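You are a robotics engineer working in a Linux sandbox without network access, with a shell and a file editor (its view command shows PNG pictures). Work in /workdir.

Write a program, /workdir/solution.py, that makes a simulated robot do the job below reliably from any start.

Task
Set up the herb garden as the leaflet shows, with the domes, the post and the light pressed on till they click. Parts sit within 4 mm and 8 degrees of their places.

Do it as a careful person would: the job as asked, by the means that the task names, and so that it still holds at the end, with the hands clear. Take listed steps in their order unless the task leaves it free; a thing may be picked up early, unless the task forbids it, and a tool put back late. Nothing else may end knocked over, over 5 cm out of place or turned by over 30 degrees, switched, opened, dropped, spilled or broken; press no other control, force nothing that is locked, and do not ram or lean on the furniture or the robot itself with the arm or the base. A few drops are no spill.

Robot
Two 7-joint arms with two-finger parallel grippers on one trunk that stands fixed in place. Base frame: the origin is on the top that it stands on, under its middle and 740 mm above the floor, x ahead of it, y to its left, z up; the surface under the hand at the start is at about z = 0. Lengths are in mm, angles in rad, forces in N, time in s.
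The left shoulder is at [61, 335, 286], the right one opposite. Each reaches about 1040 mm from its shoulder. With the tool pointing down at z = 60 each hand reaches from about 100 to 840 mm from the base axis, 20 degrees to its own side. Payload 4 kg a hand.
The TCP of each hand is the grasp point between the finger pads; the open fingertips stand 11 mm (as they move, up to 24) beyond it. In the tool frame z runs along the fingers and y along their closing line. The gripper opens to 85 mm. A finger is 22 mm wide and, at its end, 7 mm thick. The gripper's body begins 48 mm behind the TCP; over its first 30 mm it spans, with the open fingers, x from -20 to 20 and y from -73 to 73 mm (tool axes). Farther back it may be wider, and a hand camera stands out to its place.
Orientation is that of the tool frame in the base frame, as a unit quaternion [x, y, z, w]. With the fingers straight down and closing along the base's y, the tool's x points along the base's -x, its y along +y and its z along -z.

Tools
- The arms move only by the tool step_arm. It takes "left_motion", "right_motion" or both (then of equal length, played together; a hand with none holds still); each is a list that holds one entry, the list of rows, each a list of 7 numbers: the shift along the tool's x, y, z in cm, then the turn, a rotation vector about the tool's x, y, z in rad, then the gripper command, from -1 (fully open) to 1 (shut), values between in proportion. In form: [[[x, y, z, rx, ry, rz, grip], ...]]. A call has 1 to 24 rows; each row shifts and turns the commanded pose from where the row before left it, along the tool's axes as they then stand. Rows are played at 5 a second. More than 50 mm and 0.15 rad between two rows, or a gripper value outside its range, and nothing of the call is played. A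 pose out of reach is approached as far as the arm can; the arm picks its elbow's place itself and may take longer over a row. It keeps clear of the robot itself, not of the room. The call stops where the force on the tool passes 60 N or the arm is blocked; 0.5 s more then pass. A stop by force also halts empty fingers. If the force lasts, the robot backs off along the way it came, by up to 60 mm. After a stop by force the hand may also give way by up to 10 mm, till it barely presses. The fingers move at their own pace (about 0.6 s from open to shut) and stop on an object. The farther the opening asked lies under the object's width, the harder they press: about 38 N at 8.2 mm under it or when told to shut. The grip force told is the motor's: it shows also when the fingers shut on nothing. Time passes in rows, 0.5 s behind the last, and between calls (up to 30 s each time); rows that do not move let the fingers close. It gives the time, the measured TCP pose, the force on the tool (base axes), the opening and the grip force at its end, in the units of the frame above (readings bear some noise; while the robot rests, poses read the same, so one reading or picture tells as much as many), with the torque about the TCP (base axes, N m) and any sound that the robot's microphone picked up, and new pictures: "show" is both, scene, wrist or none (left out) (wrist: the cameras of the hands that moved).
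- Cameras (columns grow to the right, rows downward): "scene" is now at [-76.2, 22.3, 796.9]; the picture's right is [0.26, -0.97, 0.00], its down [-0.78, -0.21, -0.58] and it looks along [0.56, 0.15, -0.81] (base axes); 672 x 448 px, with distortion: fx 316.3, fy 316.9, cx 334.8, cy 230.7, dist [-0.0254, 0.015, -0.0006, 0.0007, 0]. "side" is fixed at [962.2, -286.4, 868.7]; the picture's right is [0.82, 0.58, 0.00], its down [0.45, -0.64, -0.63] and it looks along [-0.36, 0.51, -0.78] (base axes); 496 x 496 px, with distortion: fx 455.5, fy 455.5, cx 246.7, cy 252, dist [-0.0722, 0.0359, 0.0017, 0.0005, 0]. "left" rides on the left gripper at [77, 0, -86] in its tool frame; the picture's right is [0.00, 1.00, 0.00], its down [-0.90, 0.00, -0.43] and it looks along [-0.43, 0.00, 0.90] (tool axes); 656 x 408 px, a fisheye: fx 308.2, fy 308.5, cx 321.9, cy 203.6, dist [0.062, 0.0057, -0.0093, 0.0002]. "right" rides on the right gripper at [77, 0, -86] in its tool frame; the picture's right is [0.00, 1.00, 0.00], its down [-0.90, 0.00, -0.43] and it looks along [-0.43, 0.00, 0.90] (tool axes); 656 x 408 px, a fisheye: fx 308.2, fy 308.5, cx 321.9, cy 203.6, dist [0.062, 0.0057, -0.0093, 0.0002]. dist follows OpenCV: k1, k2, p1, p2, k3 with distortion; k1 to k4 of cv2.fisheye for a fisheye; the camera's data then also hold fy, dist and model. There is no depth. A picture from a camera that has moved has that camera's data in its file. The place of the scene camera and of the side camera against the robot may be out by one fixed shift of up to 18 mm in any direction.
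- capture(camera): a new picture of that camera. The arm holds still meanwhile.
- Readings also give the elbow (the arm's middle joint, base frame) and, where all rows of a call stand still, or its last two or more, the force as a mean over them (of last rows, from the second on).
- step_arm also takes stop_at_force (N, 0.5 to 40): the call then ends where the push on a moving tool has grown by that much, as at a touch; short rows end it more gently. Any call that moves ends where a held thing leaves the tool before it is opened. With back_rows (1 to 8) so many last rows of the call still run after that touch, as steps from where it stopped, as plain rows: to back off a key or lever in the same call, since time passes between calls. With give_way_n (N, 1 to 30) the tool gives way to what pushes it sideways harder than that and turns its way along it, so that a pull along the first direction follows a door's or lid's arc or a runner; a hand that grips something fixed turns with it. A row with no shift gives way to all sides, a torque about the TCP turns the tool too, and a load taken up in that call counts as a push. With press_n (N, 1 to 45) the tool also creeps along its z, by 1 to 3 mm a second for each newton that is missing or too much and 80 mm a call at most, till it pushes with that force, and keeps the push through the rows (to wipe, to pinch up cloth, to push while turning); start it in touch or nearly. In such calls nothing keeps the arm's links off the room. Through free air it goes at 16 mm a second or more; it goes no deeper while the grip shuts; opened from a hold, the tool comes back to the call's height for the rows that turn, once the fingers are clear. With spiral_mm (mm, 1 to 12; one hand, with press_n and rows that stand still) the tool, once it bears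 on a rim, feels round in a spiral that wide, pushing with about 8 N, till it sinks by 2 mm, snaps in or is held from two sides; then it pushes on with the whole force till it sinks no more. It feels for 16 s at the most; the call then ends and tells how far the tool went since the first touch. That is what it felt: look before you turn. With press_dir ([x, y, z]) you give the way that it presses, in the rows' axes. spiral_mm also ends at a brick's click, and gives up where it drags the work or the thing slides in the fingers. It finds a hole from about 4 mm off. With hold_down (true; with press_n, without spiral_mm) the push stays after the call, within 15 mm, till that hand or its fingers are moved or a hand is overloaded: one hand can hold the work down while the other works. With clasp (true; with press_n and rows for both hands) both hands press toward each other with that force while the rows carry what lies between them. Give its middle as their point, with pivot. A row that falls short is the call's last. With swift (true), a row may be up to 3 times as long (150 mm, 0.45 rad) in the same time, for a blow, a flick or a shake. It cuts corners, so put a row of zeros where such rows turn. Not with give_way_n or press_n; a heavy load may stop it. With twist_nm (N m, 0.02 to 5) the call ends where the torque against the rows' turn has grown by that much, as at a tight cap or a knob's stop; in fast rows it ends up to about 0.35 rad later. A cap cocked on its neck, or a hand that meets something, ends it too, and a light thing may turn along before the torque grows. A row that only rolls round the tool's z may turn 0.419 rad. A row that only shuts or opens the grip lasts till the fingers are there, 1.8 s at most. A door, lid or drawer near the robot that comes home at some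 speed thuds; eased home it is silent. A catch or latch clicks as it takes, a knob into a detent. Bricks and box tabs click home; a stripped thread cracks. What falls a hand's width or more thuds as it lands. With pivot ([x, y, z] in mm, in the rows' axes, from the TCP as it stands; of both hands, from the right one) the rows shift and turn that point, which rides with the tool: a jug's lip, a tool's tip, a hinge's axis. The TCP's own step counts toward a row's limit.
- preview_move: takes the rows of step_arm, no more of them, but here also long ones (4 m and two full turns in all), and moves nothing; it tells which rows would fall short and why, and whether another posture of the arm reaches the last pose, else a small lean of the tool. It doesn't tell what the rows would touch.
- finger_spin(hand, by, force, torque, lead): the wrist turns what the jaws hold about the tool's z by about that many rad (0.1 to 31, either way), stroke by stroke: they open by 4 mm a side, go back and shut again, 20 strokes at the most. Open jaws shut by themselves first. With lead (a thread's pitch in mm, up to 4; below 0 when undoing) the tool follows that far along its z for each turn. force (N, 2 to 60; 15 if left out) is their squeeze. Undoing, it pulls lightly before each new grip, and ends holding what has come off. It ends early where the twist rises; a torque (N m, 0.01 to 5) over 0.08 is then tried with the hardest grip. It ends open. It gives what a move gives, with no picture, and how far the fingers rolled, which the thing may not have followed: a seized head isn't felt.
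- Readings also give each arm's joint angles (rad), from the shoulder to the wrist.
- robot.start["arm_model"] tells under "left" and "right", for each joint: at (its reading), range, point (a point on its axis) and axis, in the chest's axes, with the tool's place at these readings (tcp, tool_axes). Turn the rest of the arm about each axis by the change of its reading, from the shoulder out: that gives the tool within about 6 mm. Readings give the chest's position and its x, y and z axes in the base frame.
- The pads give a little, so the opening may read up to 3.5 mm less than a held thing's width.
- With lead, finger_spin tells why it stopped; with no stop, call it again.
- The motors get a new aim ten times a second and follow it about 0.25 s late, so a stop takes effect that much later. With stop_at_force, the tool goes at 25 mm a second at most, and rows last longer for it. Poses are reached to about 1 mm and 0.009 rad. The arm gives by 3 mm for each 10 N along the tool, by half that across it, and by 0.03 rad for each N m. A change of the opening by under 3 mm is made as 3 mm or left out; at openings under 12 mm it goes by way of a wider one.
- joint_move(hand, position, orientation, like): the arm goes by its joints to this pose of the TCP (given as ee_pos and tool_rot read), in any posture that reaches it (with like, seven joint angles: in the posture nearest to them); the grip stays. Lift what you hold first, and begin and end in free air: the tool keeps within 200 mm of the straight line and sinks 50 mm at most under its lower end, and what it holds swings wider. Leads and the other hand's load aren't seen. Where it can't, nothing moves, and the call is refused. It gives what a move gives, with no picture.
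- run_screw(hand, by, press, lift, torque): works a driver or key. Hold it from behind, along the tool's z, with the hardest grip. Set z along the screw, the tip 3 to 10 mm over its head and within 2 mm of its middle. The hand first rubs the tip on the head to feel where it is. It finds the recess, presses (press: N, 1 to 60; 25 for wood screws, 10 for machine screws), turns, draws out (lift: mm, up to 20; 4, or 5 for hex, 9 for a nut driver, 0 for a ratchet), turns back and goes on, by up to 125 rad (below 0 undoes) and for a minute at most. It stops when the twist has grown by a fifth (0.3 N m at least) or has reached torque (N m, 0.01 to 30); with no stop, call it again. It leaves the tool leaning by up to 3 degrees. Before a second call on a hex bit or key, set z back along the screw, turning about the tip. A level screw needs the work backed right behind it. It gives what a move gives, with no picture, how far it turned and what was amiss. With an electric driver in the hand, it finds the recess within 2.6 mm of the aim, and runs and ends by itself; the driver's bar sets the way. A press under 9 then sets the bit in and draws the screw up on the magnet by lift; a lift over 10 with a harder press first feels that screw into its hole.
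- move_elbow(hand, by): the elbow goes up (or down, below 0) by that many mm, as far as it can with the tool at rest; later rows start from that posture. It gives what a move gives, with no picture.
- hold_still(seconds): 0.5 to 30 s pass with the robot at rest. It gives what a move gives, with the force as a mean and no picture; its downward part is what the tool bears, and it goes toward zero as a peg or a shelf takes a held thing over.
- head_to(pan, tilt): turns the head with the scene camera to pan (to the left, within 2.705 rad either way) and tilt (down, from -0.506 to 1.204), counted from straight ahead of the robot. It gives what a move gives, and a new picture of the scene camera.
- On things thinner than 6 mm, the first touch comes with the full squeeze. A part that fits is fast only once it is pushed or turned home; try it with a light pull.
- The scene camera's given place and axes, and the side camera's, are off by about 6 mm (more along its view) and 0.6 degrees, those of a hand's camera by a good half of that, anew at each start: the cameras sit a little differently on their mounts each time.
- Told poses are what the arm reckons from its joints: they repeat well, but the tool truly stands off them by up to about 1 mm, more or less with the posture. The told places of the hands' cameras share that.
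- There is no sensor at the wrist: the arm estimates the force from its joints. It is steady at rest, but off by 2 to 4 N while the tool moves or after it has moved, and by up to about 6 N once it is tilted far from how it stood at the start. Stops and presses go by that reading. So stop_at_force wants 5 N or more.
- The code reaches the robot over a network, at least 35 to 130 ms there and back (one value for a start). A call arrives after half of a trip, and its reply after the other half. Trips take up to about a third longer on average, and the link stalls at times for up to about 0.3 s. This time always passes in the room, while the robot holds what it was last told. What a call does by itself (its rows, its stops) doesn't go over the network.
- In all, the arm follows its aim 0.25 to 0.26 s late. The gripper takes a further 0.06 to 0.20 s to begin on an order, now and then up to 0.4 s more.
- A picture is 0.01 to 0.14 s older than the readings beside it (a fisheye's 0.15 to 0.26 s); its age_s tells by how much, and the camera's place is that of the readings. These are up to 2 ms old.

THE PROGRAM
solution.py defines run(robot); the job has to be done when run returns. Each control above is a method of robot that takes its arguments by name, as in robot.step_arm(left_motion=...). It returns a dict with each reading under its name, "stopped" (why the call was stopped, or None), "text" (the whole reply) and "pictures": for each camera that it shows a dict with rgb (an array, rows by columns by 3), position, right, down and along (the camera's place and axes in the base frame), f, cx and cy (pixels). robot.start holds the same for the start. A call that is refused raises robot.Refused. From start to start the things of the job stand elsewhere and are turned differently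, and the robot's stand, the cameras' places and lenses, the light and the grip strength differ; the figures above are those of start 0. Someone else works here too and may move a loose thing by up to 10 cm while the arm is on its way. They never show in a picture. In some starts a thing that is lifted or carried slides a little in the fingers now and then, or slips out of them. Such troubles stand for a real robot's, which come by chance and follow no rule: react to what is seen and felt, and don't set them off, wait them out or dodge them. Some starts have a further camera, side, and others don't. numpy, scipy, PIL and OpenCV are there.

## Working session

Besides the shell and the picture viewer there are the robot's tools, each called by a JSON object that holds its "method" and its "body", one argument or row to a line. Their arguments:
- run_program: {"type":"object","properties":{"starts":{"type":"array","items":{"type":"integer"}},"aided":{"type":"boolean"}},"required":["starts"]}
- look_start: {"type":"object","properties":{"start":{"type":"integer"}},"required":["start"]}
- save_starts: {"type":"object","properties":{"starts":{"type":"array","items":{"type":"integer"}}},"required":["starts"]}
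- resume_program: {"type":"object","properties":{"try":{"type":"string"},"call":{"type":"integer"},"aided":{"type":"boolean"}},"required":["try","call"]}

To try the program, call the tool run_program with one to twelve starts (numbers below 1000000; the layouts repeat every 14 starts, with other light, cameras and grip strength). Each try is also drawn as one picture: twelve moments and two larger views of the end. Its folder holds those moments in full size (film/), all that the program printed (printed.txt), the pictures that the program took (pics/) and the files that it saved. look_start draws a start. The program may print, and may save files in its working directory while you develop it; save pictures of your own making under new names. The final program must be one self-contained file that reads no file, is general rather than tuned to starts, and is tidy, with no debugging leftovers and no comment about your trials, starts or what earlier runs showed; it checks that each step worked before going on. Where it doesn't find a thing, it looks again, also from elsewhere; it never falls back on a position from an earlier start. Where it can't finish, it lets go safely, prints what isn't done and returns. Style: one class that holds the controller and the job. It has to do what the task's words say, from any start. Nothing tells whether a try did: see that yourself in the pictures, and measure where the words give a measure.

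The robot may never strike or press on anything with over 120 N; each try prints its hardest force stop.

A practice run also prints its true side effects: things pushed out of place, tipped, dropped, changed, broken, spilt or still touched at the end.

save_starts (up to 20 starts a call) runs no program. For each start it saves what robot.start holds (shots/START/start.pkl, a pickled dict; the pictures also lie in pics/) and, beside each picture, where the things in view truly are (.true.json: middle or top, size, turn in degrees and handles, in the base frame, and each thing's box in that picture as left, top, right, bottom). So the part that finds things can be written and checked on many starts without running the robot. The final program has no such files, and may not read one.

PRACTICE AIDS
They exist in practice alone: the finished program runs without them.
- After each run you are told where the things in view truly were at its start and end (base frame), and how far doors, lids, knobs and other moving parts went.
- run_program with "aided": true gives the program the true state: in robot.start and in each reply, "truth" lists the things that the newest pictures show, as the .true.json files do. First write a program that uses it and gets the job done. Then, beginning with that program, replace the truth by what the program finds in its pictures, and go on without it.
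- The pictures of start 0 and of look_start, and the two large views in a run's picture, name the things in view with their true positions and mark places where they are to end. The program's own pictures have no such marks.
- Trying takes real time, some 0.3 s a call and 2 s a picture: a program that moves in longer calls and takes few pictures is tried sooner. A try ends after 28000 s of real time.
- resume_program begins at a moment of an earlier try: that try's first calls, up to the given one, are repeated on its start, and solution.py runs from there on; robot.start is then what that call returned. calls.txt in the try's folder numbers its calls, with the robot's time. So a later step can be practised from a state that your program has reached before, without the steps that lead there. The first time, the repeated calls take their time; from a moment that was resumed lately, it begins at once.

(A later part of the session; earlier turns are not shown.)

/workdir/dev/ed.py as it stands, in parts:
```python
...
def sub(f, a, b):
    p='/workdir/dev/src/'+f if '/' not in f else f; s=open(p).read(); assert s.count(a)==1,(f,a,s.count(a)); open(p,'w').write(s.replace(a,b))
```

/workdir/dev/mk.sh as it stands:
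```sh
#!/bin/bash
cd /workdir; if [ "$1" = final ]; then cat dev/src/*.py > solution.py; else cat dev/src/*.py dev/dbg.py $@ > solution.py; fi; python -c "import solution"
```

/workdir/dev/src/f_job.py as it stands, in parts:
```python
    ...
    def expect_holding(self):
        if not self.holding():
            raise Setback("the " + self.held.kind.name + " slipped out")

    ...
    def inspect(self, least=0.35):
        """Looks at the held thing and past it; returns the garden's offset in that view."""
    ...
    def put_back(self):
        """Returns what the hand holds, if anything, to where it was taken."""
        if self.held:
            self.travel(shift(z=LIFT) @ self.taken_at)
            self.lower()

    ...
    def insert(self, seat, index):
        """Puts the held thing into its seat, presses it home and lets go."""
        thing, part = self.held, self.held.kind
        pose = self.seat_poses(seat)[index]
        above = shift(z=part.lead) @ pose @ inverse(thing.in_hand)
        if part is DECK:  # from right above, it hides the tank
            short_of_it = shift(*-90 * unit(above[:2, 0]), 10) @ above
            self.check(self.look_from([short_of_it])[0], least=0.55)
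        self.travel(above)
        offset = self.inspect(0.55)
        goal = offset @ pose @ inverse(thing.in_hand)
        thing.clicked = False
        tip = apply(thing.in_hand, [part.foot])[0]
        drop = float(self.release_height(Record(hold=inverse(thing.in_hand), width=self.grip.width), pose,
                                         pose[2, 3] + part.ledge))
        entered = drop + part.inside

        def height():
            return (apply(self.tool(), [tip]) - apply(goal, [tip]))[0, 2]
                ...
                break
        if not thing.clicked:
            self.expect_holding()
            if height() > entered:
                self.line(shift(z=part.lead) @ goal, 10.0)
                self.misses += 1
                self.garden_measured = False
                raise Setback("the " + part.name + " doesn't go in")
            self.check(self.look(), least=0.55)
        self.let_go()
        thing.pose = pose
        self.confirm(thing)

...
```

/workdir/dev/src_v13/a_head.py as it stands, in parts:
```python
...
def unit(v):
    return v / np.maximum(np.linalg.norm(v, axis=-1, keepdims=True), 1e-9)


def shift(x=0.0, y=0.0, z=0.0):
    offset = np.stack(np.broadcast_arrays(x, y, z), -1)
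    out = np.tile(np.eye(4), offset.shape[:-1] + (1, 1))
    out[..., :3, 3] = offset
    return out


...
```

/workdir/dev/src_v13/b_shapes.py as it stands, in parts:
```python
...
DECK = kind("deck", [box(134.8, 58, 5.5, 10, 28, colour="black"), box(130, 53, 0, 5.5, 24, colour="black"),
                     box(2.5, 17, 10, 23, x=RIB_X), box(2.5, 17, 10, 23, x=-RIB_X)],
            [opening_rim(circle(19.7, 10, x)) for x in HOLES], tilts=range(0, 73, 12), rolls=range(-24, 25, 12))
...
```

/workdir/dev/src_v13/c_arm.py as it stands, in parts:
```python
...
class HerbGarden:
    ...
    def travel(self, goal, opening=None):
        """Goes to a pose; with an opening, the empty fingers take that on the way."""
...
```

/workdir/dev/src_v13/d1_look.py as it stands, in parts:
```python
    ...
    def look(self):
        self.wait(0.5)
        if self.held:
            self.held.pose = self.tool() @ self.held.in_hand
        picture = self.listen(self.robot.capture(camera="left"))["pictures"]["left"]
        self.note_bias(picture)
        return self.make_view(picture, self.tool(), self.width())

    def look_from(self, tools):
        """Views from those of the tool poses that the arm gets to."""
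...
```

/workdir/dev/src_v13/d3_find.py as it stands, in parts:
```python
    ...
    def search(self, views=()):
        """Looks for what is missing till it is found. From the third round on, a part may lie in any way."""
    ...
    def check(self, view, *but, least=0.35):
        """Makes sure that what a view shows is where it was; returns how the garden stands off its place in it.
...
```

```bash
cd /workdir && python - <<'E'
import glob,re,collections
D=collections.defaultdict(list)
for f in sorted(glob.glob('runs/04[0-9]*/log.txt')+glob.glob('runs/05*/log.txt')+glob.glob('runs/062*/log.txt')):
    part=None;k=0
    for l in open(f):
        m=re.search(r'INSERT (\w+)',l)
        if m: part=m[1];k=0
        elif re.search('FETCH|choose|PRESS',l): part=None
        m=re.search(r'follow v\d+ (\w+) agree [\d.]+->([\d.]+)/(\d+).*garden',l)
        if m and part:
            k+=1
            if m[1]!='None': D[part,k].append((float(m[2]),int(m[3]),m[1],f[5:17]))
for k in sorted(D): print(k,len(D[k]),sorted(D[k])[:4])
E
```

```text
('basket', 1) 201 [(0.7, 114, 'True', '052_start141'), (0.71, 115, 'True', '046_start118'), (0.71, 155, 'True', '040_start101'), (0.72, 135, 'True', '047_start129')]
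('basket', 2) 199 [(0.71, 118, 'True', '052_start145'), (0.72, 108, 'True', '040_start101'), (0.72, 125, 'True', '055_start133'), (0.73, 121, 'True', '051_start153')]
('basket', 3) 199 [(0.73, 148, 'True', '049_start142'), (0.73, 152, 'True', '052_start145'), (0.75, 185, 'True', '048_start135'), (0.76, 171, 'True', '047_start125')]
('deck', 1) 54 [(0.58, 37, 'True', '062_start165'), (0.58, 41, 'True', '048_start133'), (0.59, 37, 'True', '047_start129'), (0.63, 39, 'True', '062_start160')]
('deck', 2) 54 [(0.58, 24, 'True', '052_start144'), (0.58, 33, 'True', '049_start141'), (0.58, 37, 'True', '062_start165'), (0.59, 72, 'True', '048_start133')]
('deck', 3) 54 [(0.53, 61, 'True', '052_start141'), (0.58, 36, 'True', '051_start151'), (0.58, 37, 'True', '047_start123'), (0.58, 38, 'True', '040_start109')]
('deck', 4) 4 [(0.58, 38, 'True', '062_start165'), (0.67, 65, 'True', '062_start166'), (0.69, 61, 'True', '062_start160'), (0.77, 32, 'True', '062_start163')]
('dome', 1) 201 [(0.71, 198, 'True', '055_start133'), (0.72, 202, 'True', '048_start133'), (0.74, 183, 'True', '051_start150'), (0.74, 188, 'True', '046_start122')]
('dome', 2) 199 [(0.71, 188, 'True', '053_start135'), (0.71, 216, 'True', '055_start133'), (0.73, 217, 'True', '040_start112'), (0.73, 224, 'True', '048_start135')]
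('dome', 3) 9 [(0.72, 210, 'True', '040_start108'), (0.76, 282, 'True', '040_start112'), (0.79, 215, 'True', '047_start130'), (0.79, 289, 'True', '051_start147')]
('light', 1) 36 [(0.67, 106, 'True', '051_start153'), (0.72, 120, 'True', '040_start111'), (0.73, 113, 'True', '040_start113'), (0.73, 118, 'True', '046_start121')]
('light', 2) 36 [(0.7, 75, 'True', '047_start130'), (0.73, 139, 'True', '040_start113'), (0.73, 148, 'True', '047_start126'), (0.73, 264, 'True', '055_start133')]
('plug', 1) 202 [(0.62, 164, 'True', '055_start140'), (0.63, 163, 'True', '047_start126'), (0.63, 163, 'True', '052_start145'), (0.66, 169, 'True', '049_start140')]
('plug', 2) 203 [(0.67, 175, 'True', '051_start153'), (0.7, 136, 'True', '046_start117'), (0.7, 142, 'True', '052_start140'), (0.71, 141, 'True', '049_start145')]
('plug', 3) 203 [(0.65, 195, 'True', '052_start143'), (0.73, 147, 'True', '052_start141'), (0.73, 177, 'True', '046_start117'), (0.74, 182, 'True', '049_start145')]
('pod', 1) 1 [(0.8, 195, 'True', '045_start113')]
('pod', 2) 1 [(0.83, 175, 'True', '045_start113')]
('pod', 3) 1 [(0.8, 225, 'True', '045_start113')]
('post', 1) 65 [(0.6, 168, 'True', '040_start113'), (0.6, 242, 'True', '040_start101'), (0.69, 185, 'True', '053_start135'), (0.71, 239, 'True', '048_start133')]
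('post', 2) 65 [(0.61, 196, 'True', '040_start113'), (0.61, 247, 'True', '040_start101'), (0.65, 240, 'True', '048_start133'), (0.7, 206, 'True', '053_start135')]
```

```bash
cd /workdir && cat > /tmp/e.py <<'E'
exec(open('/workdir/dev/ed.py').read())
sub('f_job.py','''        if part is DECK:  # from right above, it hides the tank
            short_of_it = shift(*-90 * unit(above[:2, 0]), 10) @ above
            self.check(self.look_from([short_of_it])[0], least=0.55)
        self.travel(above)
        offset = self.inspect(0.55)
''','''        least = 0.4 if part is DECK else 0.55
        if part is DECK:  # from right above, it hides the tank
            short_of_it = shift(*-90 * unit(above[:2, 0]), 10) @ above
            self.check(self.look_from([short_of_it])[0], least=least)
        self.travel(above)
        offset = self.inspect(least)
''')
sub('f_job.py','self.check(self.look(), least=0.55)','self.check(self.look(), least=least)')
sub('d1_look.py','''            if self.held:
                views[-1].clear''','''            if self.held:
                self.expect_holding()
                views[-1].clear''')
E
python /tmp/e.py; sed -n '/def insert/,/def confirm/p' dev/src/f_job.py; cat dev/src/b2_lens.py dev/src/b3_colour.py; sed -n '1,/def fit(/p' dev/src/d2_fit.py
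```

```text
    def insert(self, seat, index):
        """Puts the held thing into its seat, presses it home and lets go."""
        thing, part = self.held, self.held.kind
        pose = self.seat_poses(seat)[index]
        above = shift(z=part.lead) @ pose @ inverse(thing.in_hand)
        least = 0.4 if part is DECK else 0.55
        if part is DECK:  # from right above, it hides the tank
            short_of_it = shift(*-90 * unit(above[:2, 0]), 10) @ above
            self.check(self.look_from([short_of_it])[0], least=least)
        self.travel(above)
        offset = self.inspect(least)
        goal = offset @ pose @ inverse(thing.in_hand)
        thing.clicked = False
        tip = apply(thing.in_hand, [part.foot])[0]
        drop = float(self.release_height(Record(hold=inverse(thing.in_hand), width=self.grip.width), pose,
                                         pose[2, 3] + part.ledge))
        entered = drop + part.inside

        def height():
            return (apply(self.tool(), [tip]) - apply(goal, [tip]))[0, 2]

        # The post's foot is too far from the hand to slide on the rim, so it is set down anew a little aside.
        for aside in (0, 2, -2, 4, -4) if part is POST else (0,):
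            self.settle(shift(*aside * pose[:2, 0], part.entry + 6) @ goal, tip)
            self.line(shift(z=(drop or -3) - height()) @ self.tool(), 4.0, stop_at_force=7)
            if part.push:
                self.push_home(thing, height, entered)
            if thing.clicked or not self.holding():
                break
        if not thing.clicked:
            self.expect_holding()
            if height() > entered:
                self.line(shift(z=part.lead) @ goal, 10.0)
                self.misses += 1
                self.garden_measured = False
                raise Setback("the " + part.name + " doesn't go in")
            self.check(self.look(), least=least)
        self.let_go()
        thing.pose = pose
        self.confirm(thing)

    def confirm(self, thing):


# ---------------------------------------------------------------- pictures

def to_pixels(lens, local):
    """The fisheye's pixels for points in the camera's frame."""
    off_axis = np.hypot(local[..., 0], local[..., 1])
    angle = np.minimum(np.arctan2(off_axis, local[..., 2]), 1.5)
    scale = angle * np.polyval(lens.curve, angle * angle) / np.maximum(off_axis, 1e-9)
    return lens.centre + lens.focal * scale[..., None] * local[..., :2]


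def project(view, points):
    return to_pixels(view.lens, (points - view.camera[:3, 3]) @ view.camera[:3, :3])


def sample(image, pixels):
    """An image's values between its pixels; zero outside it."""
    flat = pixels.reshape(-1, 2).astype(np.float32)
    padded = np.zeros((len(flat) // 1024 + 1, 1024, 2), np.float32)
    padded.reshape(-1, 2)[:len(flat)] = flat
    values = cv2.remap(image, padded, None, cv2.INTER_LINEAR)
    return values.reshape(-1, *image.shape[2:])[:len(flat)].reshape(pixels.shape[:-1] + image.shape[2:])


def shadow(view, solids, pose, grow=0):
    """The pixels that solids cover."""
    mask = np.zeros(view.image.shape[:2], np.uint8)
    for body in solids:
        points = apply(pose, np.vstack([body.corners, body.edges.points]))
        ahead = unit(points - view.camera[:3, 3]) @ view.camera[:3, 2] > 0.2
        if ahead.sum() > 2:
            cv2.fillConvexPoly(mask, cv2.convexHull(np.round(project(view, points[ahead])).astype(np.int32)), 1)
    return cv2.dilate(mask, np.ones((2 * grow + 1,) * 2, np.uint8)) if grow else mask


def blocked(eye, points, solids, pose):
    """Whether solids stand between the eye and the points."""
    back = inverse(pose)
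    eye, points = apply(back, [eye])[0], apply(back, points)
    way = points - eye
    length = np.linalg.norm(way, axis=1)
    out = np.zeros(len(points), bool)
    for body in solids:
        middle = (body.low + body.high) / 2 - eye
        near = np.flatnonzero(np.linalg.norm(np.cross(way, middle), axis=1) / length
                              < np.linalg.norm(body.high - body.low) / 2)
        slope = way[near] @ body.normals.T
        with np.errstate(divide="ignore", invalid="ignore"):
            crossing = (body.offsets - 0.3 - body.normals @ eye) / slope
        enter = np.where(slope <= 0, crossing, 0).max(1, initial=0)
        leave = np.where(slope > 0, crossing, 1).min(1, initial=1)
        out[near] |= (enter < leave) & (enter < 1 - 0.5 / length[near])
    return out


# Each colour's log red/green, log blue/green and log green, how the first two follow the third, and the spreads.
PALETTE = {"wood": ([0.115, -0.215, 4.7], [-0.08, 0.10], [0.035, 0.045, 0.45]),
           "green": ([-0.215, -0.19, 4.2], [0.0, 0.03], [0.04, 0.055, 0.5]),
           "brown": ([0.37, -0.27, 3.15], [0.0, -0.06], [0.10, 0.10, 0.45]),
           "blue": ([-0.17, 0.045, 4.85], [0.0, 0.0], [0.035, 0.04, 0.3]),
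           "white": ([-0.02, 0.01, 4.6], [-0.06, 0.05], [0.035, 0.04, 0.55]),
           "black": ([0.03, 0.03, 2.6], [0.0, 0.0], [0.11, 0.11, 0.38])}
BLUE_OVER_WOOD = ([-0.11, -0.01, 4.72], [-0.1, 0.17], [0.022, 0.03, 0.22])


def colour_shares(image):
    """For each colour, how likely each pixel of a white-balanced picture has it, from 0 to 255."""
    red, green, blue = cv2.split(np.log(image + 6))

    def likeness(middle, slope, spread):
        light = green - middle[2]
        miss = (((red - green - middle[0] - slope[0] * light) / spread[0]) ** 2
                + ((blue - green - middle[1] - slope[1] * light) / spread[1]) ** 2 + (light / spread[2]) ** 2)
        return (1 + miss / 8) ** -5

    shares = {name: likeness(*colour) for name, colour in PALETTE.items()}
    total, tinted = sum(shares.values()) + 3e-4, likeness(*BLUE_OVER_WOOD)
    shares["blue"] = np.maximum(shares["blue"], tinted * total / (tinted + total))
    return {name: np.round(255 * share / total).astype(np.uint8) for name, share in shares.items()}


MOUNT_SPREAD = (4, 4, 4, 0.5, 0.5, 0.5)
FLAT = (8, 8, 0.05, 0.03, 0.03, 6)
LOOSE = (8, 8, 4, 8, 8, 10)
IN_SEAT = (1.5, 1.5, 3, 2, 2, 2)
PLAY = (1.2, 1.2, 0.5, 0.03, 0.03, 0.03)
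STEADY = (1.5, 1.5, 0.7, 0.05, 0.05, 0.3)
CELL = 5.0
GRID = np.stack(np.meshgrid(np.arange(70, 1180, CELL), np.arange(-140, 470, CELL), np.arange(0, 150, CELL),
                            indexing="ij"), -1).astype(np.float32)


def template(part, rest):
    """Pairs of points for a resting thing, one just inside it and one beside it, and the colour of the first."""
    coloured = [body for body in part.solids if body.colour]
    chance, corners = np.random.default_rng(0), apply(rest, np.vstack([body.corners for body in coloured]))
    inner = chance.uniform(corners.min(0), corners.max(0), (20000, 3))
    angle = chance.uniform(0, 2 * np.pi, len(inner))
    pairs = np.stack([inner, inner + (10 + part.radius / 20) * np.c_[np.cos(angle), np.sin(angle), 0 * angle]], 1)
    depth = np.array([distance(body, apply(inverse(rest), inner), 20.0) for body in coloured])
    beside = np.min([distance(body, apply(inverse(rest), pairs[:, 1]), 20.0) for body in part.solids], 0)
    good = np.flatnonzero((depth.min(0) < -2) & (beside > 4) & (inner[:, 2] < 130))[:160]
    return pairs[good], np.array([list(PALETTE).index(body.colour) for body in coloured])[depth[:, good].argmin(0)]

    # ------------------------------------------------------------ fitting models to pictures

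    def in_sight(self, view, thing, points):
        """Which of a thing's points the view shows."""
        eye = view.camera[:3, 3]
        seen = sample(view.clear, project(view, points)) > 0.99
        for other in [thing] + [other for other in self.things if other is not thing and other.pose is not None]:
            way, middle = points[seen] - eye, apply(other.pose, [other.kind.middle])[0] - eye
            if len(way) and np.linalg.norm(np.cross(unit(way), middle), axis=1).min() < other.kind.radius:
                seen[seen] = ~blocked(eye, points[seen], other.kind.solids, other.pose)
        return seen

    def match_edges(self, view, thing, reach):
        """Looks across each visible edge of the model, `reach` mm either way, for the picture's edge."""
        edges, eye = thing.kind.edges, view.camera[:3, 3]
        way = edges.points - apply(inverse(thing.pose), [eye])[0]
        first, second = (edges.first * way).sum(1) < 0, (edges.second * way).sum(1) < 0
        index = np.flatnonzero((first != second) | (first & edges.sharp))
        index = index[self.in_sight(view, thing, apply(thing.pose, edges.points[index]))]
        if len(index) < 4:
            return None
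        points, axes = apply(thing.pose, edges.points[index]), thing.pose[:3, :3].T
        pixels = project(view, points)
        slopes = np.stack([project(view, points + 0.1 * step) - pixels for step in np.eye(3)], -1) / 0.1
        along = np.einsum("nab,nb->na", slopes, edges.along[index] @ axes)
        across = unit(along[:, ::-1] * [1, -1])
        pull = np.einsum("na,nab->nb", across, slopes)
        outward = np.where((pull * ((edges.first + edges.second)[index] @ axes)).sum(1) < 0, -1.0, 1.0)[:, None]
        across, pull = across * outward, pull * outward
        span = np.maximum(reach * np.linalg.norm(pull, axis=1), 2.0)[:, None]
        steps = np.arange(-np.ceil(span.max()) - 3, np.ceil(span.max()) + 3.1, 0.5)
        line = pixels[:, None] + steps[:, None] * across[:, None]
        band = line[:, :, None] + np.array([-0.3, 0, 0.3])[:, None] * along[:, None, None]
        change = np.linalg.norm(gaussian_filter1d(np.sqrt(sample(view.image, band).mean(2)), 1.6, 1, order=1), axis=2)
        leaving = np.zeros_like(change)
        for colour in set(edges.colour[index]) - {""}:
            chosen = edges.colour[index] == colour
            share = sample(view.shares[colour], line[chosen]) / 255
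            leaving[chosen] = np.maximum(-10 * gaussian_filter1d(share, 4.0, 1, order=1), 0)
        strength = change / (change + 0.15) * (0.4 + leaving) * (sample(view.clear, line) > 0.99)
        peaks = (change >= np.roll(change, 1, 1)) & (change > np.roll(change, -1, 1)) & (np.abs(steps) <= span)
        merit = peaks * strength * np.exp(-(steps / span) ** 2)
        row, best = np.arange(len(index)), np.clip(merit.argmax(1), 1, len(steps) - 2)
        before, at, after = (change[row, best + step] for step in (-1, 0, 1))
        offset = steps[best] + 0.25 * np.clip((before - after) / np.minimum(before - 2 * at + after, -1e-6), -1, 1)
        return Record(index=index, points=points, pull=pull, offset=offset, span=span[:, 0],
                      strength=(peaks * strength)[row, best], outline=(first != second)[index],
                      length=np.minimum(np.linalg.norm(along, axis=1), 8.0) / 8)

    def fit(self, things, views, spreads, reaches, frames=None, mount=False):
```

```bash
cd /workdir && cp -r dev/src dev/src_v14 && dev/mk.sh final && cp solution.py dev/final_v14.py && wc -l solution.py && awk 'length>120' solution.py
```

```text
2135 solution.py
```

{"method": "run_program", "body": {
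  "starts": [167,168,169,170,171,172,173]
}}

```text
start 167: the program ran to its end; ended at 915 s after 569 calls; force stops 0; side effects: none; picture: runs/064_start167/film.png
truly, at the start (base frame, mm): herb garden tank middle [583.0, 170.0, 39.0], turned 75.0 degrees; grow deck middle [856.0, 199.0, 22.0], turned -89.0 degrees; grow basket middle [368.0, 282.0, 36.0], turned 36.0 degrees; peat plug middle [272.0, 320.0, 38.0], turned -168.0 degrees; grow basket middle [352.0, 193.0, 36.0], turned -179.0 degrees; peat plug middle [238.0, 241.0, 38.0], turned 69.0 degrees; grow basket middle [354.0, 103.0, 36.0], turned -179.0 degrees; peat plug middle [282.0, 102.0, 38.0], turned -179.0 degrees; grow dome middle [220.0, 158.0, 25.0], turned -50.0 degrees; grow dome middle [154.0, 355.0, 21.0], turned 160.0 degrees; grow dome middle [192.0, 34.0, 23.0], turned 13.0 degrees; lamp post middle [154.0, 190.0, 24.0], turned 1.0 degrees; grow light middle [1008.0, 201.0, 21.0], turned -89.0 degrees; herb garden leaflet middle [601.0, -101.0, 133.0], turned -179.0 degrees; herb garden parts board middle [258.0, 191.0, 12.0], turned -179.0 degrees
truly, at the end (base frame, mm): herb garden tank middle [648.0, 180.0, 39.0], turned 82.0 degrees; grow deck middle [664.0, 178.0, 84.0], turned -98.0 degrees; grow basket middle [676.0, 262.0, 69.0], turned 98.0 degrees; peat plug middle [665.0, 177.0, 74.0], turned 64.0 degrees; grow basket middle [654.0, 93.0, 69.0], turned 141.0 degrees; peat plug middle [655.0, 93.0, 74.0], turned -7.0 degrees; grow basket middle [665.0, 177.0, 69.0], turned 142.0 degrees; peat plug middle [675.0, 262.0, 74.0], turned -104.0 degrees; grow dome middle [676.0, 262.0, 101.0], turned 67.0 degrees; grow dome middle [665.0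, 177.0, 101.0], turned 15.0 degrees; grow dome middle [654.0, 93.0, 101.0], turned -22.0 degrees; lamp post middle [592.0, 188.0, 150.0], turned 83.0 degrees; grow light middle [633.0, 182.0, 242.0], turned 82.0 degrees; herb garden leaflet middle [601.0, -101.0, 133.0], turned -179.0 degrees
Setback: moved: tank
Setback: stopped in row 4 (left hand): the held thing left the tool; the commanded pose is now the measured one
Setback: stopped in row 4 (left hand): the arm was blocked; the commanded pose is now the measured one
Setback: the plug doesn't go in
The herb garden is set up.

start 168: the program ran to its end; ended at 706 s after 464 calls; force stops 0; side effects: none; picture: runs/064_start168/film.png
truly, at the start (base frame, mm): herb garden tank middle [552.0, 225.0, 39.0], turned -87.0 degrees; grow deck middle [743.0, 197.0, 22.0], turned -90.0 degrees; grow basket middle [229.0, 276.0, 36.0], turned 82.0 degrees; peat plug middle [422.0, 280.0, 12.0], turned 127.0 degrees; grow basket middle [357.0, 200.0, 36.0], turned 180.0 degrees; peat plug middle [393.0, 364.0, 28.0], turned 73.0 degrees; grow basket middle [372.0, 127.0, 36.0], turned 44.0 degrees; peat plug middle [284.0, 111.0, 38.0], turned 180.0 degrees; grow dome middle [284.0, 346.0, 25.0], turned 97.0 degrees; grow dome middle [217.0, 201.0, 25.0], turned 180.0 degrees; grow dome middle [216.0, 111.0, 25.0], turned 180.0 degrees; lamp post middle [159.0, 201.0, 24.0], turned 0.0 degrees; grow light middle [958.0, 198.0, 21.0], turned 4.0 degrees; herb garden leaflet middle [594.0, -105.0, 133.0], turned 172.0 degrees; herb garden parts board middle [263.0, 201.0, 12.0], turned 180.0 degrees
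truly, at the end (base frame, mm): herb garden tank middle [552.0, 225.0, 39.0], turned -86.0 degrees; grow deck middle [536.0, 225.0, 84.0], turned -86.0 degrees; grow basket middle [531.0, 308.0, 69.0], turned 32.0 degrees; peat plug middle [530.0, 309.0, 74.0], turned 83.0 degrees; grow basket middle [536.0, 225.0, 69.0], turned 152.0 degrees; peat plug middle [542.0, 139.0, 74.0], turned 37.0 degrees; grow basket middle [542.0, 140.0, 69.0], turned 21.0 degrees; peat plug middle [535.0, 226.0, 74.0], turned -146.0 degrees; grow dome middle [531.0, 308.0, 101.0], turned 59.0 degrees; grow dome middle [542.0, 140.0, 101.0], turned 113.0 degrees; grow dome middle [536.0, 225.0, 101.0], turned 144.0 degrees; lamp post middle [608.0, 229.0, 150.0], turned -86.0 degrees; grow light middle [566.0, 226.0, 242.0], turned -86.0 degrees; herb garden leaflet middle [594.0, -105.0, 133.0], turned 172.0 degrees
The herb garden is set up.

start 169: the program ran to its end; ended at 636 s after 431 calls; force stops 0; side effects: none; picture: runs/064_start169/film.png
truly, at the start (base frame, mm): herb garden tank middle [561.0, 208.0, 39.0], turned 103.0 degrees; grow deck middle [805.0, 265.0, 22.0], turned -95.0 degrees; grow basket middle [394.0, 325.0, 36.0], turned -95.0 degrees; peat plug middle [292.0, 293.0, 38.0], turned 104.0 degrees; grow basket middle [406.0, 214.0, 36.0], turned -74.0 degrees; peat plug middle [323.0, 202.0, 38.0], turned 179.0 degrees; grow basket middle [393.0, 111.0, 36.0], turned 179.0 degrees; peat plug middle [321.0, 112.0, 38.0], turned 179.0 degrees; grow dome middle [303.0, 362.0, 22.0], turned 119.0 degrees; grow dome middle [255.0, 204.0, 25.0], turned 179.0 degrees; grow dome middle [253.0, 114.0, 25.0], turned 179.0 degrees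; lamp post middle [197.0, 205.0, 24.0], turned -1.0 degrees; grow light middle [968.0, 176.0, 21.0], turned 82.0 degrees; herb garden leaflet middle [512.0, -104.0, 133.0], turned -173.0 degrees; herb garden parts board middle [301.0, 203.0, 12.0], turned 179.0 degrees
truly, at the end (base frame, mm): herb garden tank middle [561.0, 208.0, 39.0], turned 103.0 degrees; grow deck middle [576.0, 213.0, 84.0], turned -77.0 degrees; grow basket middle [556.0, 296.0, 69.0], turned -146.0 degrees; peat plug middle [597.0, 130.0, 74.0], turned 43.0 degrees; grow basket middle [576.0, 214.0, 69.0], turned -105.0 degrees; peat plug middle [576.0, 214.0, 74.0], turned -170.0 degrees; grow basket middle [596.0, 130.0, 69.0], turned 159.0 degrees; peat plug middle [557.0, 297.0, 74.0], turned -156.0 degrees; grow dome middle [596.0, 130.0, 101.0], turned 72.0 degrees; grow dome middle [576.0, 214.0, 101.0], turned 137.0 degrees; grow dome middle [556.0, 296.0, 101.0], turned 154.0 degrees; lamp post middle [505.0, 195.0, 150.0], turned 103.0 degrees; grow light middle [546.0, 205.0, 242.0], turned 103.0 degrees; herb garden leaflet middle [512.0, -104.0, 133.0], turned -173.0 degrees
The herb garden is set up.

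start 170: the program ran to its end; ended at 696 s after 448 calls; force stops 0; side effects: none; picture: runs/064_start170/film.png
truly, at the start (base frame, mm): herb garden tank middle [596.0, 244.0, 39.0], turned 61.0 degrees; grow deck middle [824.0, 213.0, 22.0], turned -92.0 degrees; grow basket middle [190.0, 348.0, 36.0], turned 127.0 degrees; peat plug middle [297.0, 292.0, 38.0], turned -180.0 degrees; grow basket middle [240.0, 127.0, 36.0], turned -43.0 degrees; peat plug middle [297.0, 202.0, 38.0], turned -180.0 degrees; grow basket middle [348.0, 121.0, 36.0], turned 89.0 degrees; peat plug middle [236.0, 268.0, 38.0], turned -84.0 degrees; grow dome middle [271.0, 348.0, 25.0], turned -176.0 degrees; grow dome middle [229.0, 202.0, 25.0], turned -180.0 degrees; grow dome middle [421.0, 118.0, 21.0], turned -92.0 degrees; lamp post middle [171.0, 202.0, 24.0], turned 0.0 degrees; grow light middle [997.0, 172.0, 21.0], turned 100.0 degrees; herb garden leaflet middle [541.0, -102.0, 133.0], turned 169.0 degrees; herb garden parts board middle [275.0, 202.0, 12.0], turned -180.0 degrees
truly, at the end (base frame, mm): herb garden tank middle [596.0, 244.0, 39.0], turned 61.0 degrees; grow deck middle [610.0, 236.0, 84.0], turned -119.0 degrees; grow basket middle [570.0, 163.0, 69.0], turned -6.0 degrees; peat plug middle [651.0, 311.0, 74.0], turned 118.0 degrees; grow basket middle [610.0, 236.0, 69.0], turned 42.0 degrees; peat plug middle [611.0, 236.0, 74.0], turned 155.0 degrees; grow basket middle [652.0, 310.0, 69.0], turned 162.0 degrees; peat plug middle [569.0, 162.0, 74.0], turned -26.0 degrees; grow dome middle [610.0, 236.0, 101.0], turned -95.0 degrees; grow dome middle [570.0, 163.0, 101.0], turned -100.0 degrees; grow dome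 middle [652.0, 310.0, 101.0], turned -2.0 degrees; lamp post middle [546.0, 272.0, 150.0], turned 61.0 degrees; grow light middle [583.0, 251.0, 242.0], turned 61.0 degrees; herb garden leaflet middle [541.0, -102.0, 133.0], turned 169.0 degrees
The herb garden is set up.

start 171: the program ran to its end; ended at 729 s after 474 calls; force stops 0; side effects: none; picture: runs/064_start171/film.png
truly, at the start (base frame, mm): herb garden tank middle [574.0, 232.0, 39.0], turned 1.0 degrees; grow deck middle [809.0, 170.0, 22.0], turned -90.0 degrees; grow basket middle [378.0, 325.0, 36.0], turned 13.0 degrees; peat plug middle [224.0, 363.0, 28.0], turned -168.0 degrees; grow basket middle [369.0, 202.0, 36.0], turned -180.0 degrees; peat plug middle [317.0, 334.0, 38.0], turned 8.0 degrees; grow basket middle [441.0, 99.0, 19.0], turned 79.0 degrees; peat plug middle [164.0, 60.0, 38.0], turned 170.0 degrees; grow dome middle [229.0, 292.0, 25.0], turned 180.0 degrees; grow dome middle [229.0, 202.0, 25.0], turned -180.0 degrees; grow dome middle [229.0, 112.0, 25.0], turned -180.0 degrees; lamp post middle [171.0, 202.0, 24.0], turned 0.0 degrees; grow light middle [1029.0, 161.0, 20.0], turned 7.0 degrees; herb garden leaflet middle [583.0, -106.0, 133.0], turned 177.0 degrees; herb garden parts board middle [275.0, 202.0, 12.0], turned -180.0 degrees
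truly, at the end (base frame, mm): herb garden tank middle [574.0, 232.0, 39.0], turned 1.0 degrees; grow deck middle [574.0, 215.0, 84.0], turned -179.0 degrees; grow basket middle [659.0, 216.0, 69.0], turned 3.0 degrees; peat plug middle [575.0, 216.0, 74.0], turned 91.0 degrees; grow basket middle [575.0, 215.0, 69.0], turned -177.0 degrees; peat plug middle [488.0, 213.0, 74.0], turned -16.0 degrees; grow basket middle [490.0, 213.0, 69.0], turned 79.0 degrees; peat plug middle [659.0, 217.0, 74.0], turned -136.0 degrees; grow dome middle [575.0, 215.0, 101.0], turned 68.0 degrees; grow dome middle [490.0, 213.0, 101.0], turned -136.0 degrees; grow dome middle [659.0, 216.0, 101.0], turned -128.0 degrees; lamp post middle [572.0, 289.0, 150.0], turned 2.0 degrees; grow light middle [574.0, 247.0, 242.0], turned 3.0 degrees; herb garden leaflet middle [583.0, -106.0, 133.0], turned 177.0 degrees
The herb garden is set up.

start 172: the program ran to its end; ended at 763 s after 496 calls; force stops 0; side effects: none; picture: runs/064_start172/film.png
truly, at the start (base frame, mm): herb garden tank middle [577.0, 220.0, 39.0], turned 77.0 degrees; grow deck middle [830.0, 183.0, 22.0], turned -93.0 degrees; grow basket middle [235.0, 127.0, 36.0], turned 26.0 degrees; peat plug middle [312.0, 283.0, 38.0], turned 175.0 degrees; grow basket middle [459.0, 189.0, 20.0], turned -75.0 degrees; peat plug middle [201.0, 345.0, 38.0], turned -169.0 degrees; grow basket middle [402.0, 104.0, 36.0], turned 171.0 degrees; peat plug middle [295.0, 104.0, 38.0], turned 175.0 degrees; grow dome middle [402.0, 348.0, 21.0], turned -63.0 degrees; grow dome middle [244.0, 214.0, 25.0], turned 33.0 degrees; grow dome middle [189.0, 46.0, 23.0], turned -32.0 degrees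; lamp post middle [178.0, 205.0, 24.0], turned -5.0 degrees; grow light middle [983.0, 167.0, 21.0], turned -92.0 degrees; herb garden leaflet middle [522.0, -92.0, 133.0], turned 178.0 degrees; herb garden parts board middle [281.0, 195.0, 12.0], turned 175.0 degrees
truly, at the end (base frame, mm): herb garden tank middle [577.0, 220.0, 39.0], turned 77.0 degrees; grow deck middle [593.0, 216.0, 84.0], turned -103.0 degrees; grow basket middle [593.0, 215.0, 69.0], turned -3.0 degrees; peat plug middle [612.0, 298.0, 74.0], turned 136.0 degrees; grow basket middle [613.0, 298.0, 69.0], turned -138.0 degrees; peat plug middle [574.0, 134.0, 74.0], turned 85.0 degrees; grow basket middle [574.0, 133.0, 69.0], turned 138.0 degrees; peat plug middle [593.0, 215.0, 74.0], turned -142.0 degrees; grow dome middle [613.0, 298.0, 101.0], turned -24.0 degrees; grow dome middle [593.0, 215.0, 101.0], turned 131.0 degrees; grow dome middle [574.0, 133.0, 101.0], turned -52.0 degrees; lamp post middle [521.0, 232.0, 150.0], turned 77.0 degrees; grow light middle [562.0, 222.0, 242.0], turned 76.0 degrees; herb garden leaflet middle [522.0, -92.0, 133.0], turned 178.0 degrees
The herb garden is set up.

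start 173: the program ran to its end; ended at 703 s after 452 calls; force stops 0; side effects: none; picture: runs/064_start173/film.png
truly, at the start (base frame, mm): herb garden tank middle [553.0, 207.0, 39.0], turned -88.0 degrees; grow deck middle [733.0, 196.0, 22.0], turned -94.0 degrees; grow basket middle [342.0, 330.0, 36.0], turned -81.0 degrees; peat plug middle [279.0, 284.0, 38.0], turned -177.0 degrees; grow basket middle [356.0, 197.0, 36.0], turned -177.0 degrees; peat plug middle [215.0, 337.0, 38.0], turned 103.0 degrees; grow basket middle [360.0, 107.0, 36.0], turned -177.0 degrees; peat plug middle [288.0, 104.0, 38.0], turned -177.0 degrees; grow dome middle [211.0, 280.0, 25.0], turned -177.0 degrees; grow dome middle [238.0, 204.0, 25.0], turned 158.0 degrees; grow dome middle [192.0, 47.0, 25.0], turned 4.0 degrees; lamp post middle [158.0, 188.0, 24.0], turned 3.0 degrees; grow light middle [885.0, 185.0, 21.0], turned -94.0 degrees; herb garden leaflet middle [598.0, -101.0, 133.0], turned 174.0 degrees; herb garden parts board middle [262.0, 193.0, 12.0], turned -177.0 degrees
truly, at the end (base frame, mm): herb garden tank middle [553.0, 207.0, 39.0], turned -88.0 degrees; grow deck middle [537.0, 207.0, 84.0], turned -87.0 degrees; grow basket middle [533.0, 292.0, 69.0], turned -141.0 degrees; peat plug middle [533.0, 293.0, 74.0], turned -179.0 degrees; grow basket middle [537.0, 208.0, 69.0], turned 155.0 degrees; peat plug middle [541.0, 121.0, 74.0], turned 149.0 degrees; grow basket middle [541.0, 123.0, 69.0], turned 123.0 degrees; peat plug middle [536.0, 207.0, 74.0], turned -137.0 degrees; grow dome middle [537.0, 208.0, 101.0], turned 116.0 degrees; grow dome middle [533.0, 292.0, 101.0], turned -121.0 degrees; grow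 dome middle [541.0, 123.0, 101.0], turned -19.0 degrees; lamp post middle [610.0, 209.0, 150.0], turned -88.0 degrees; grow light middle [568.0, 208.0, 242.0], turned -88.0 degrees; herb garden leaflet middle [598.0, -101.0, 133.0], turned 174.0 degrees
Setback: moved: basket
The herb garden is set up.
```

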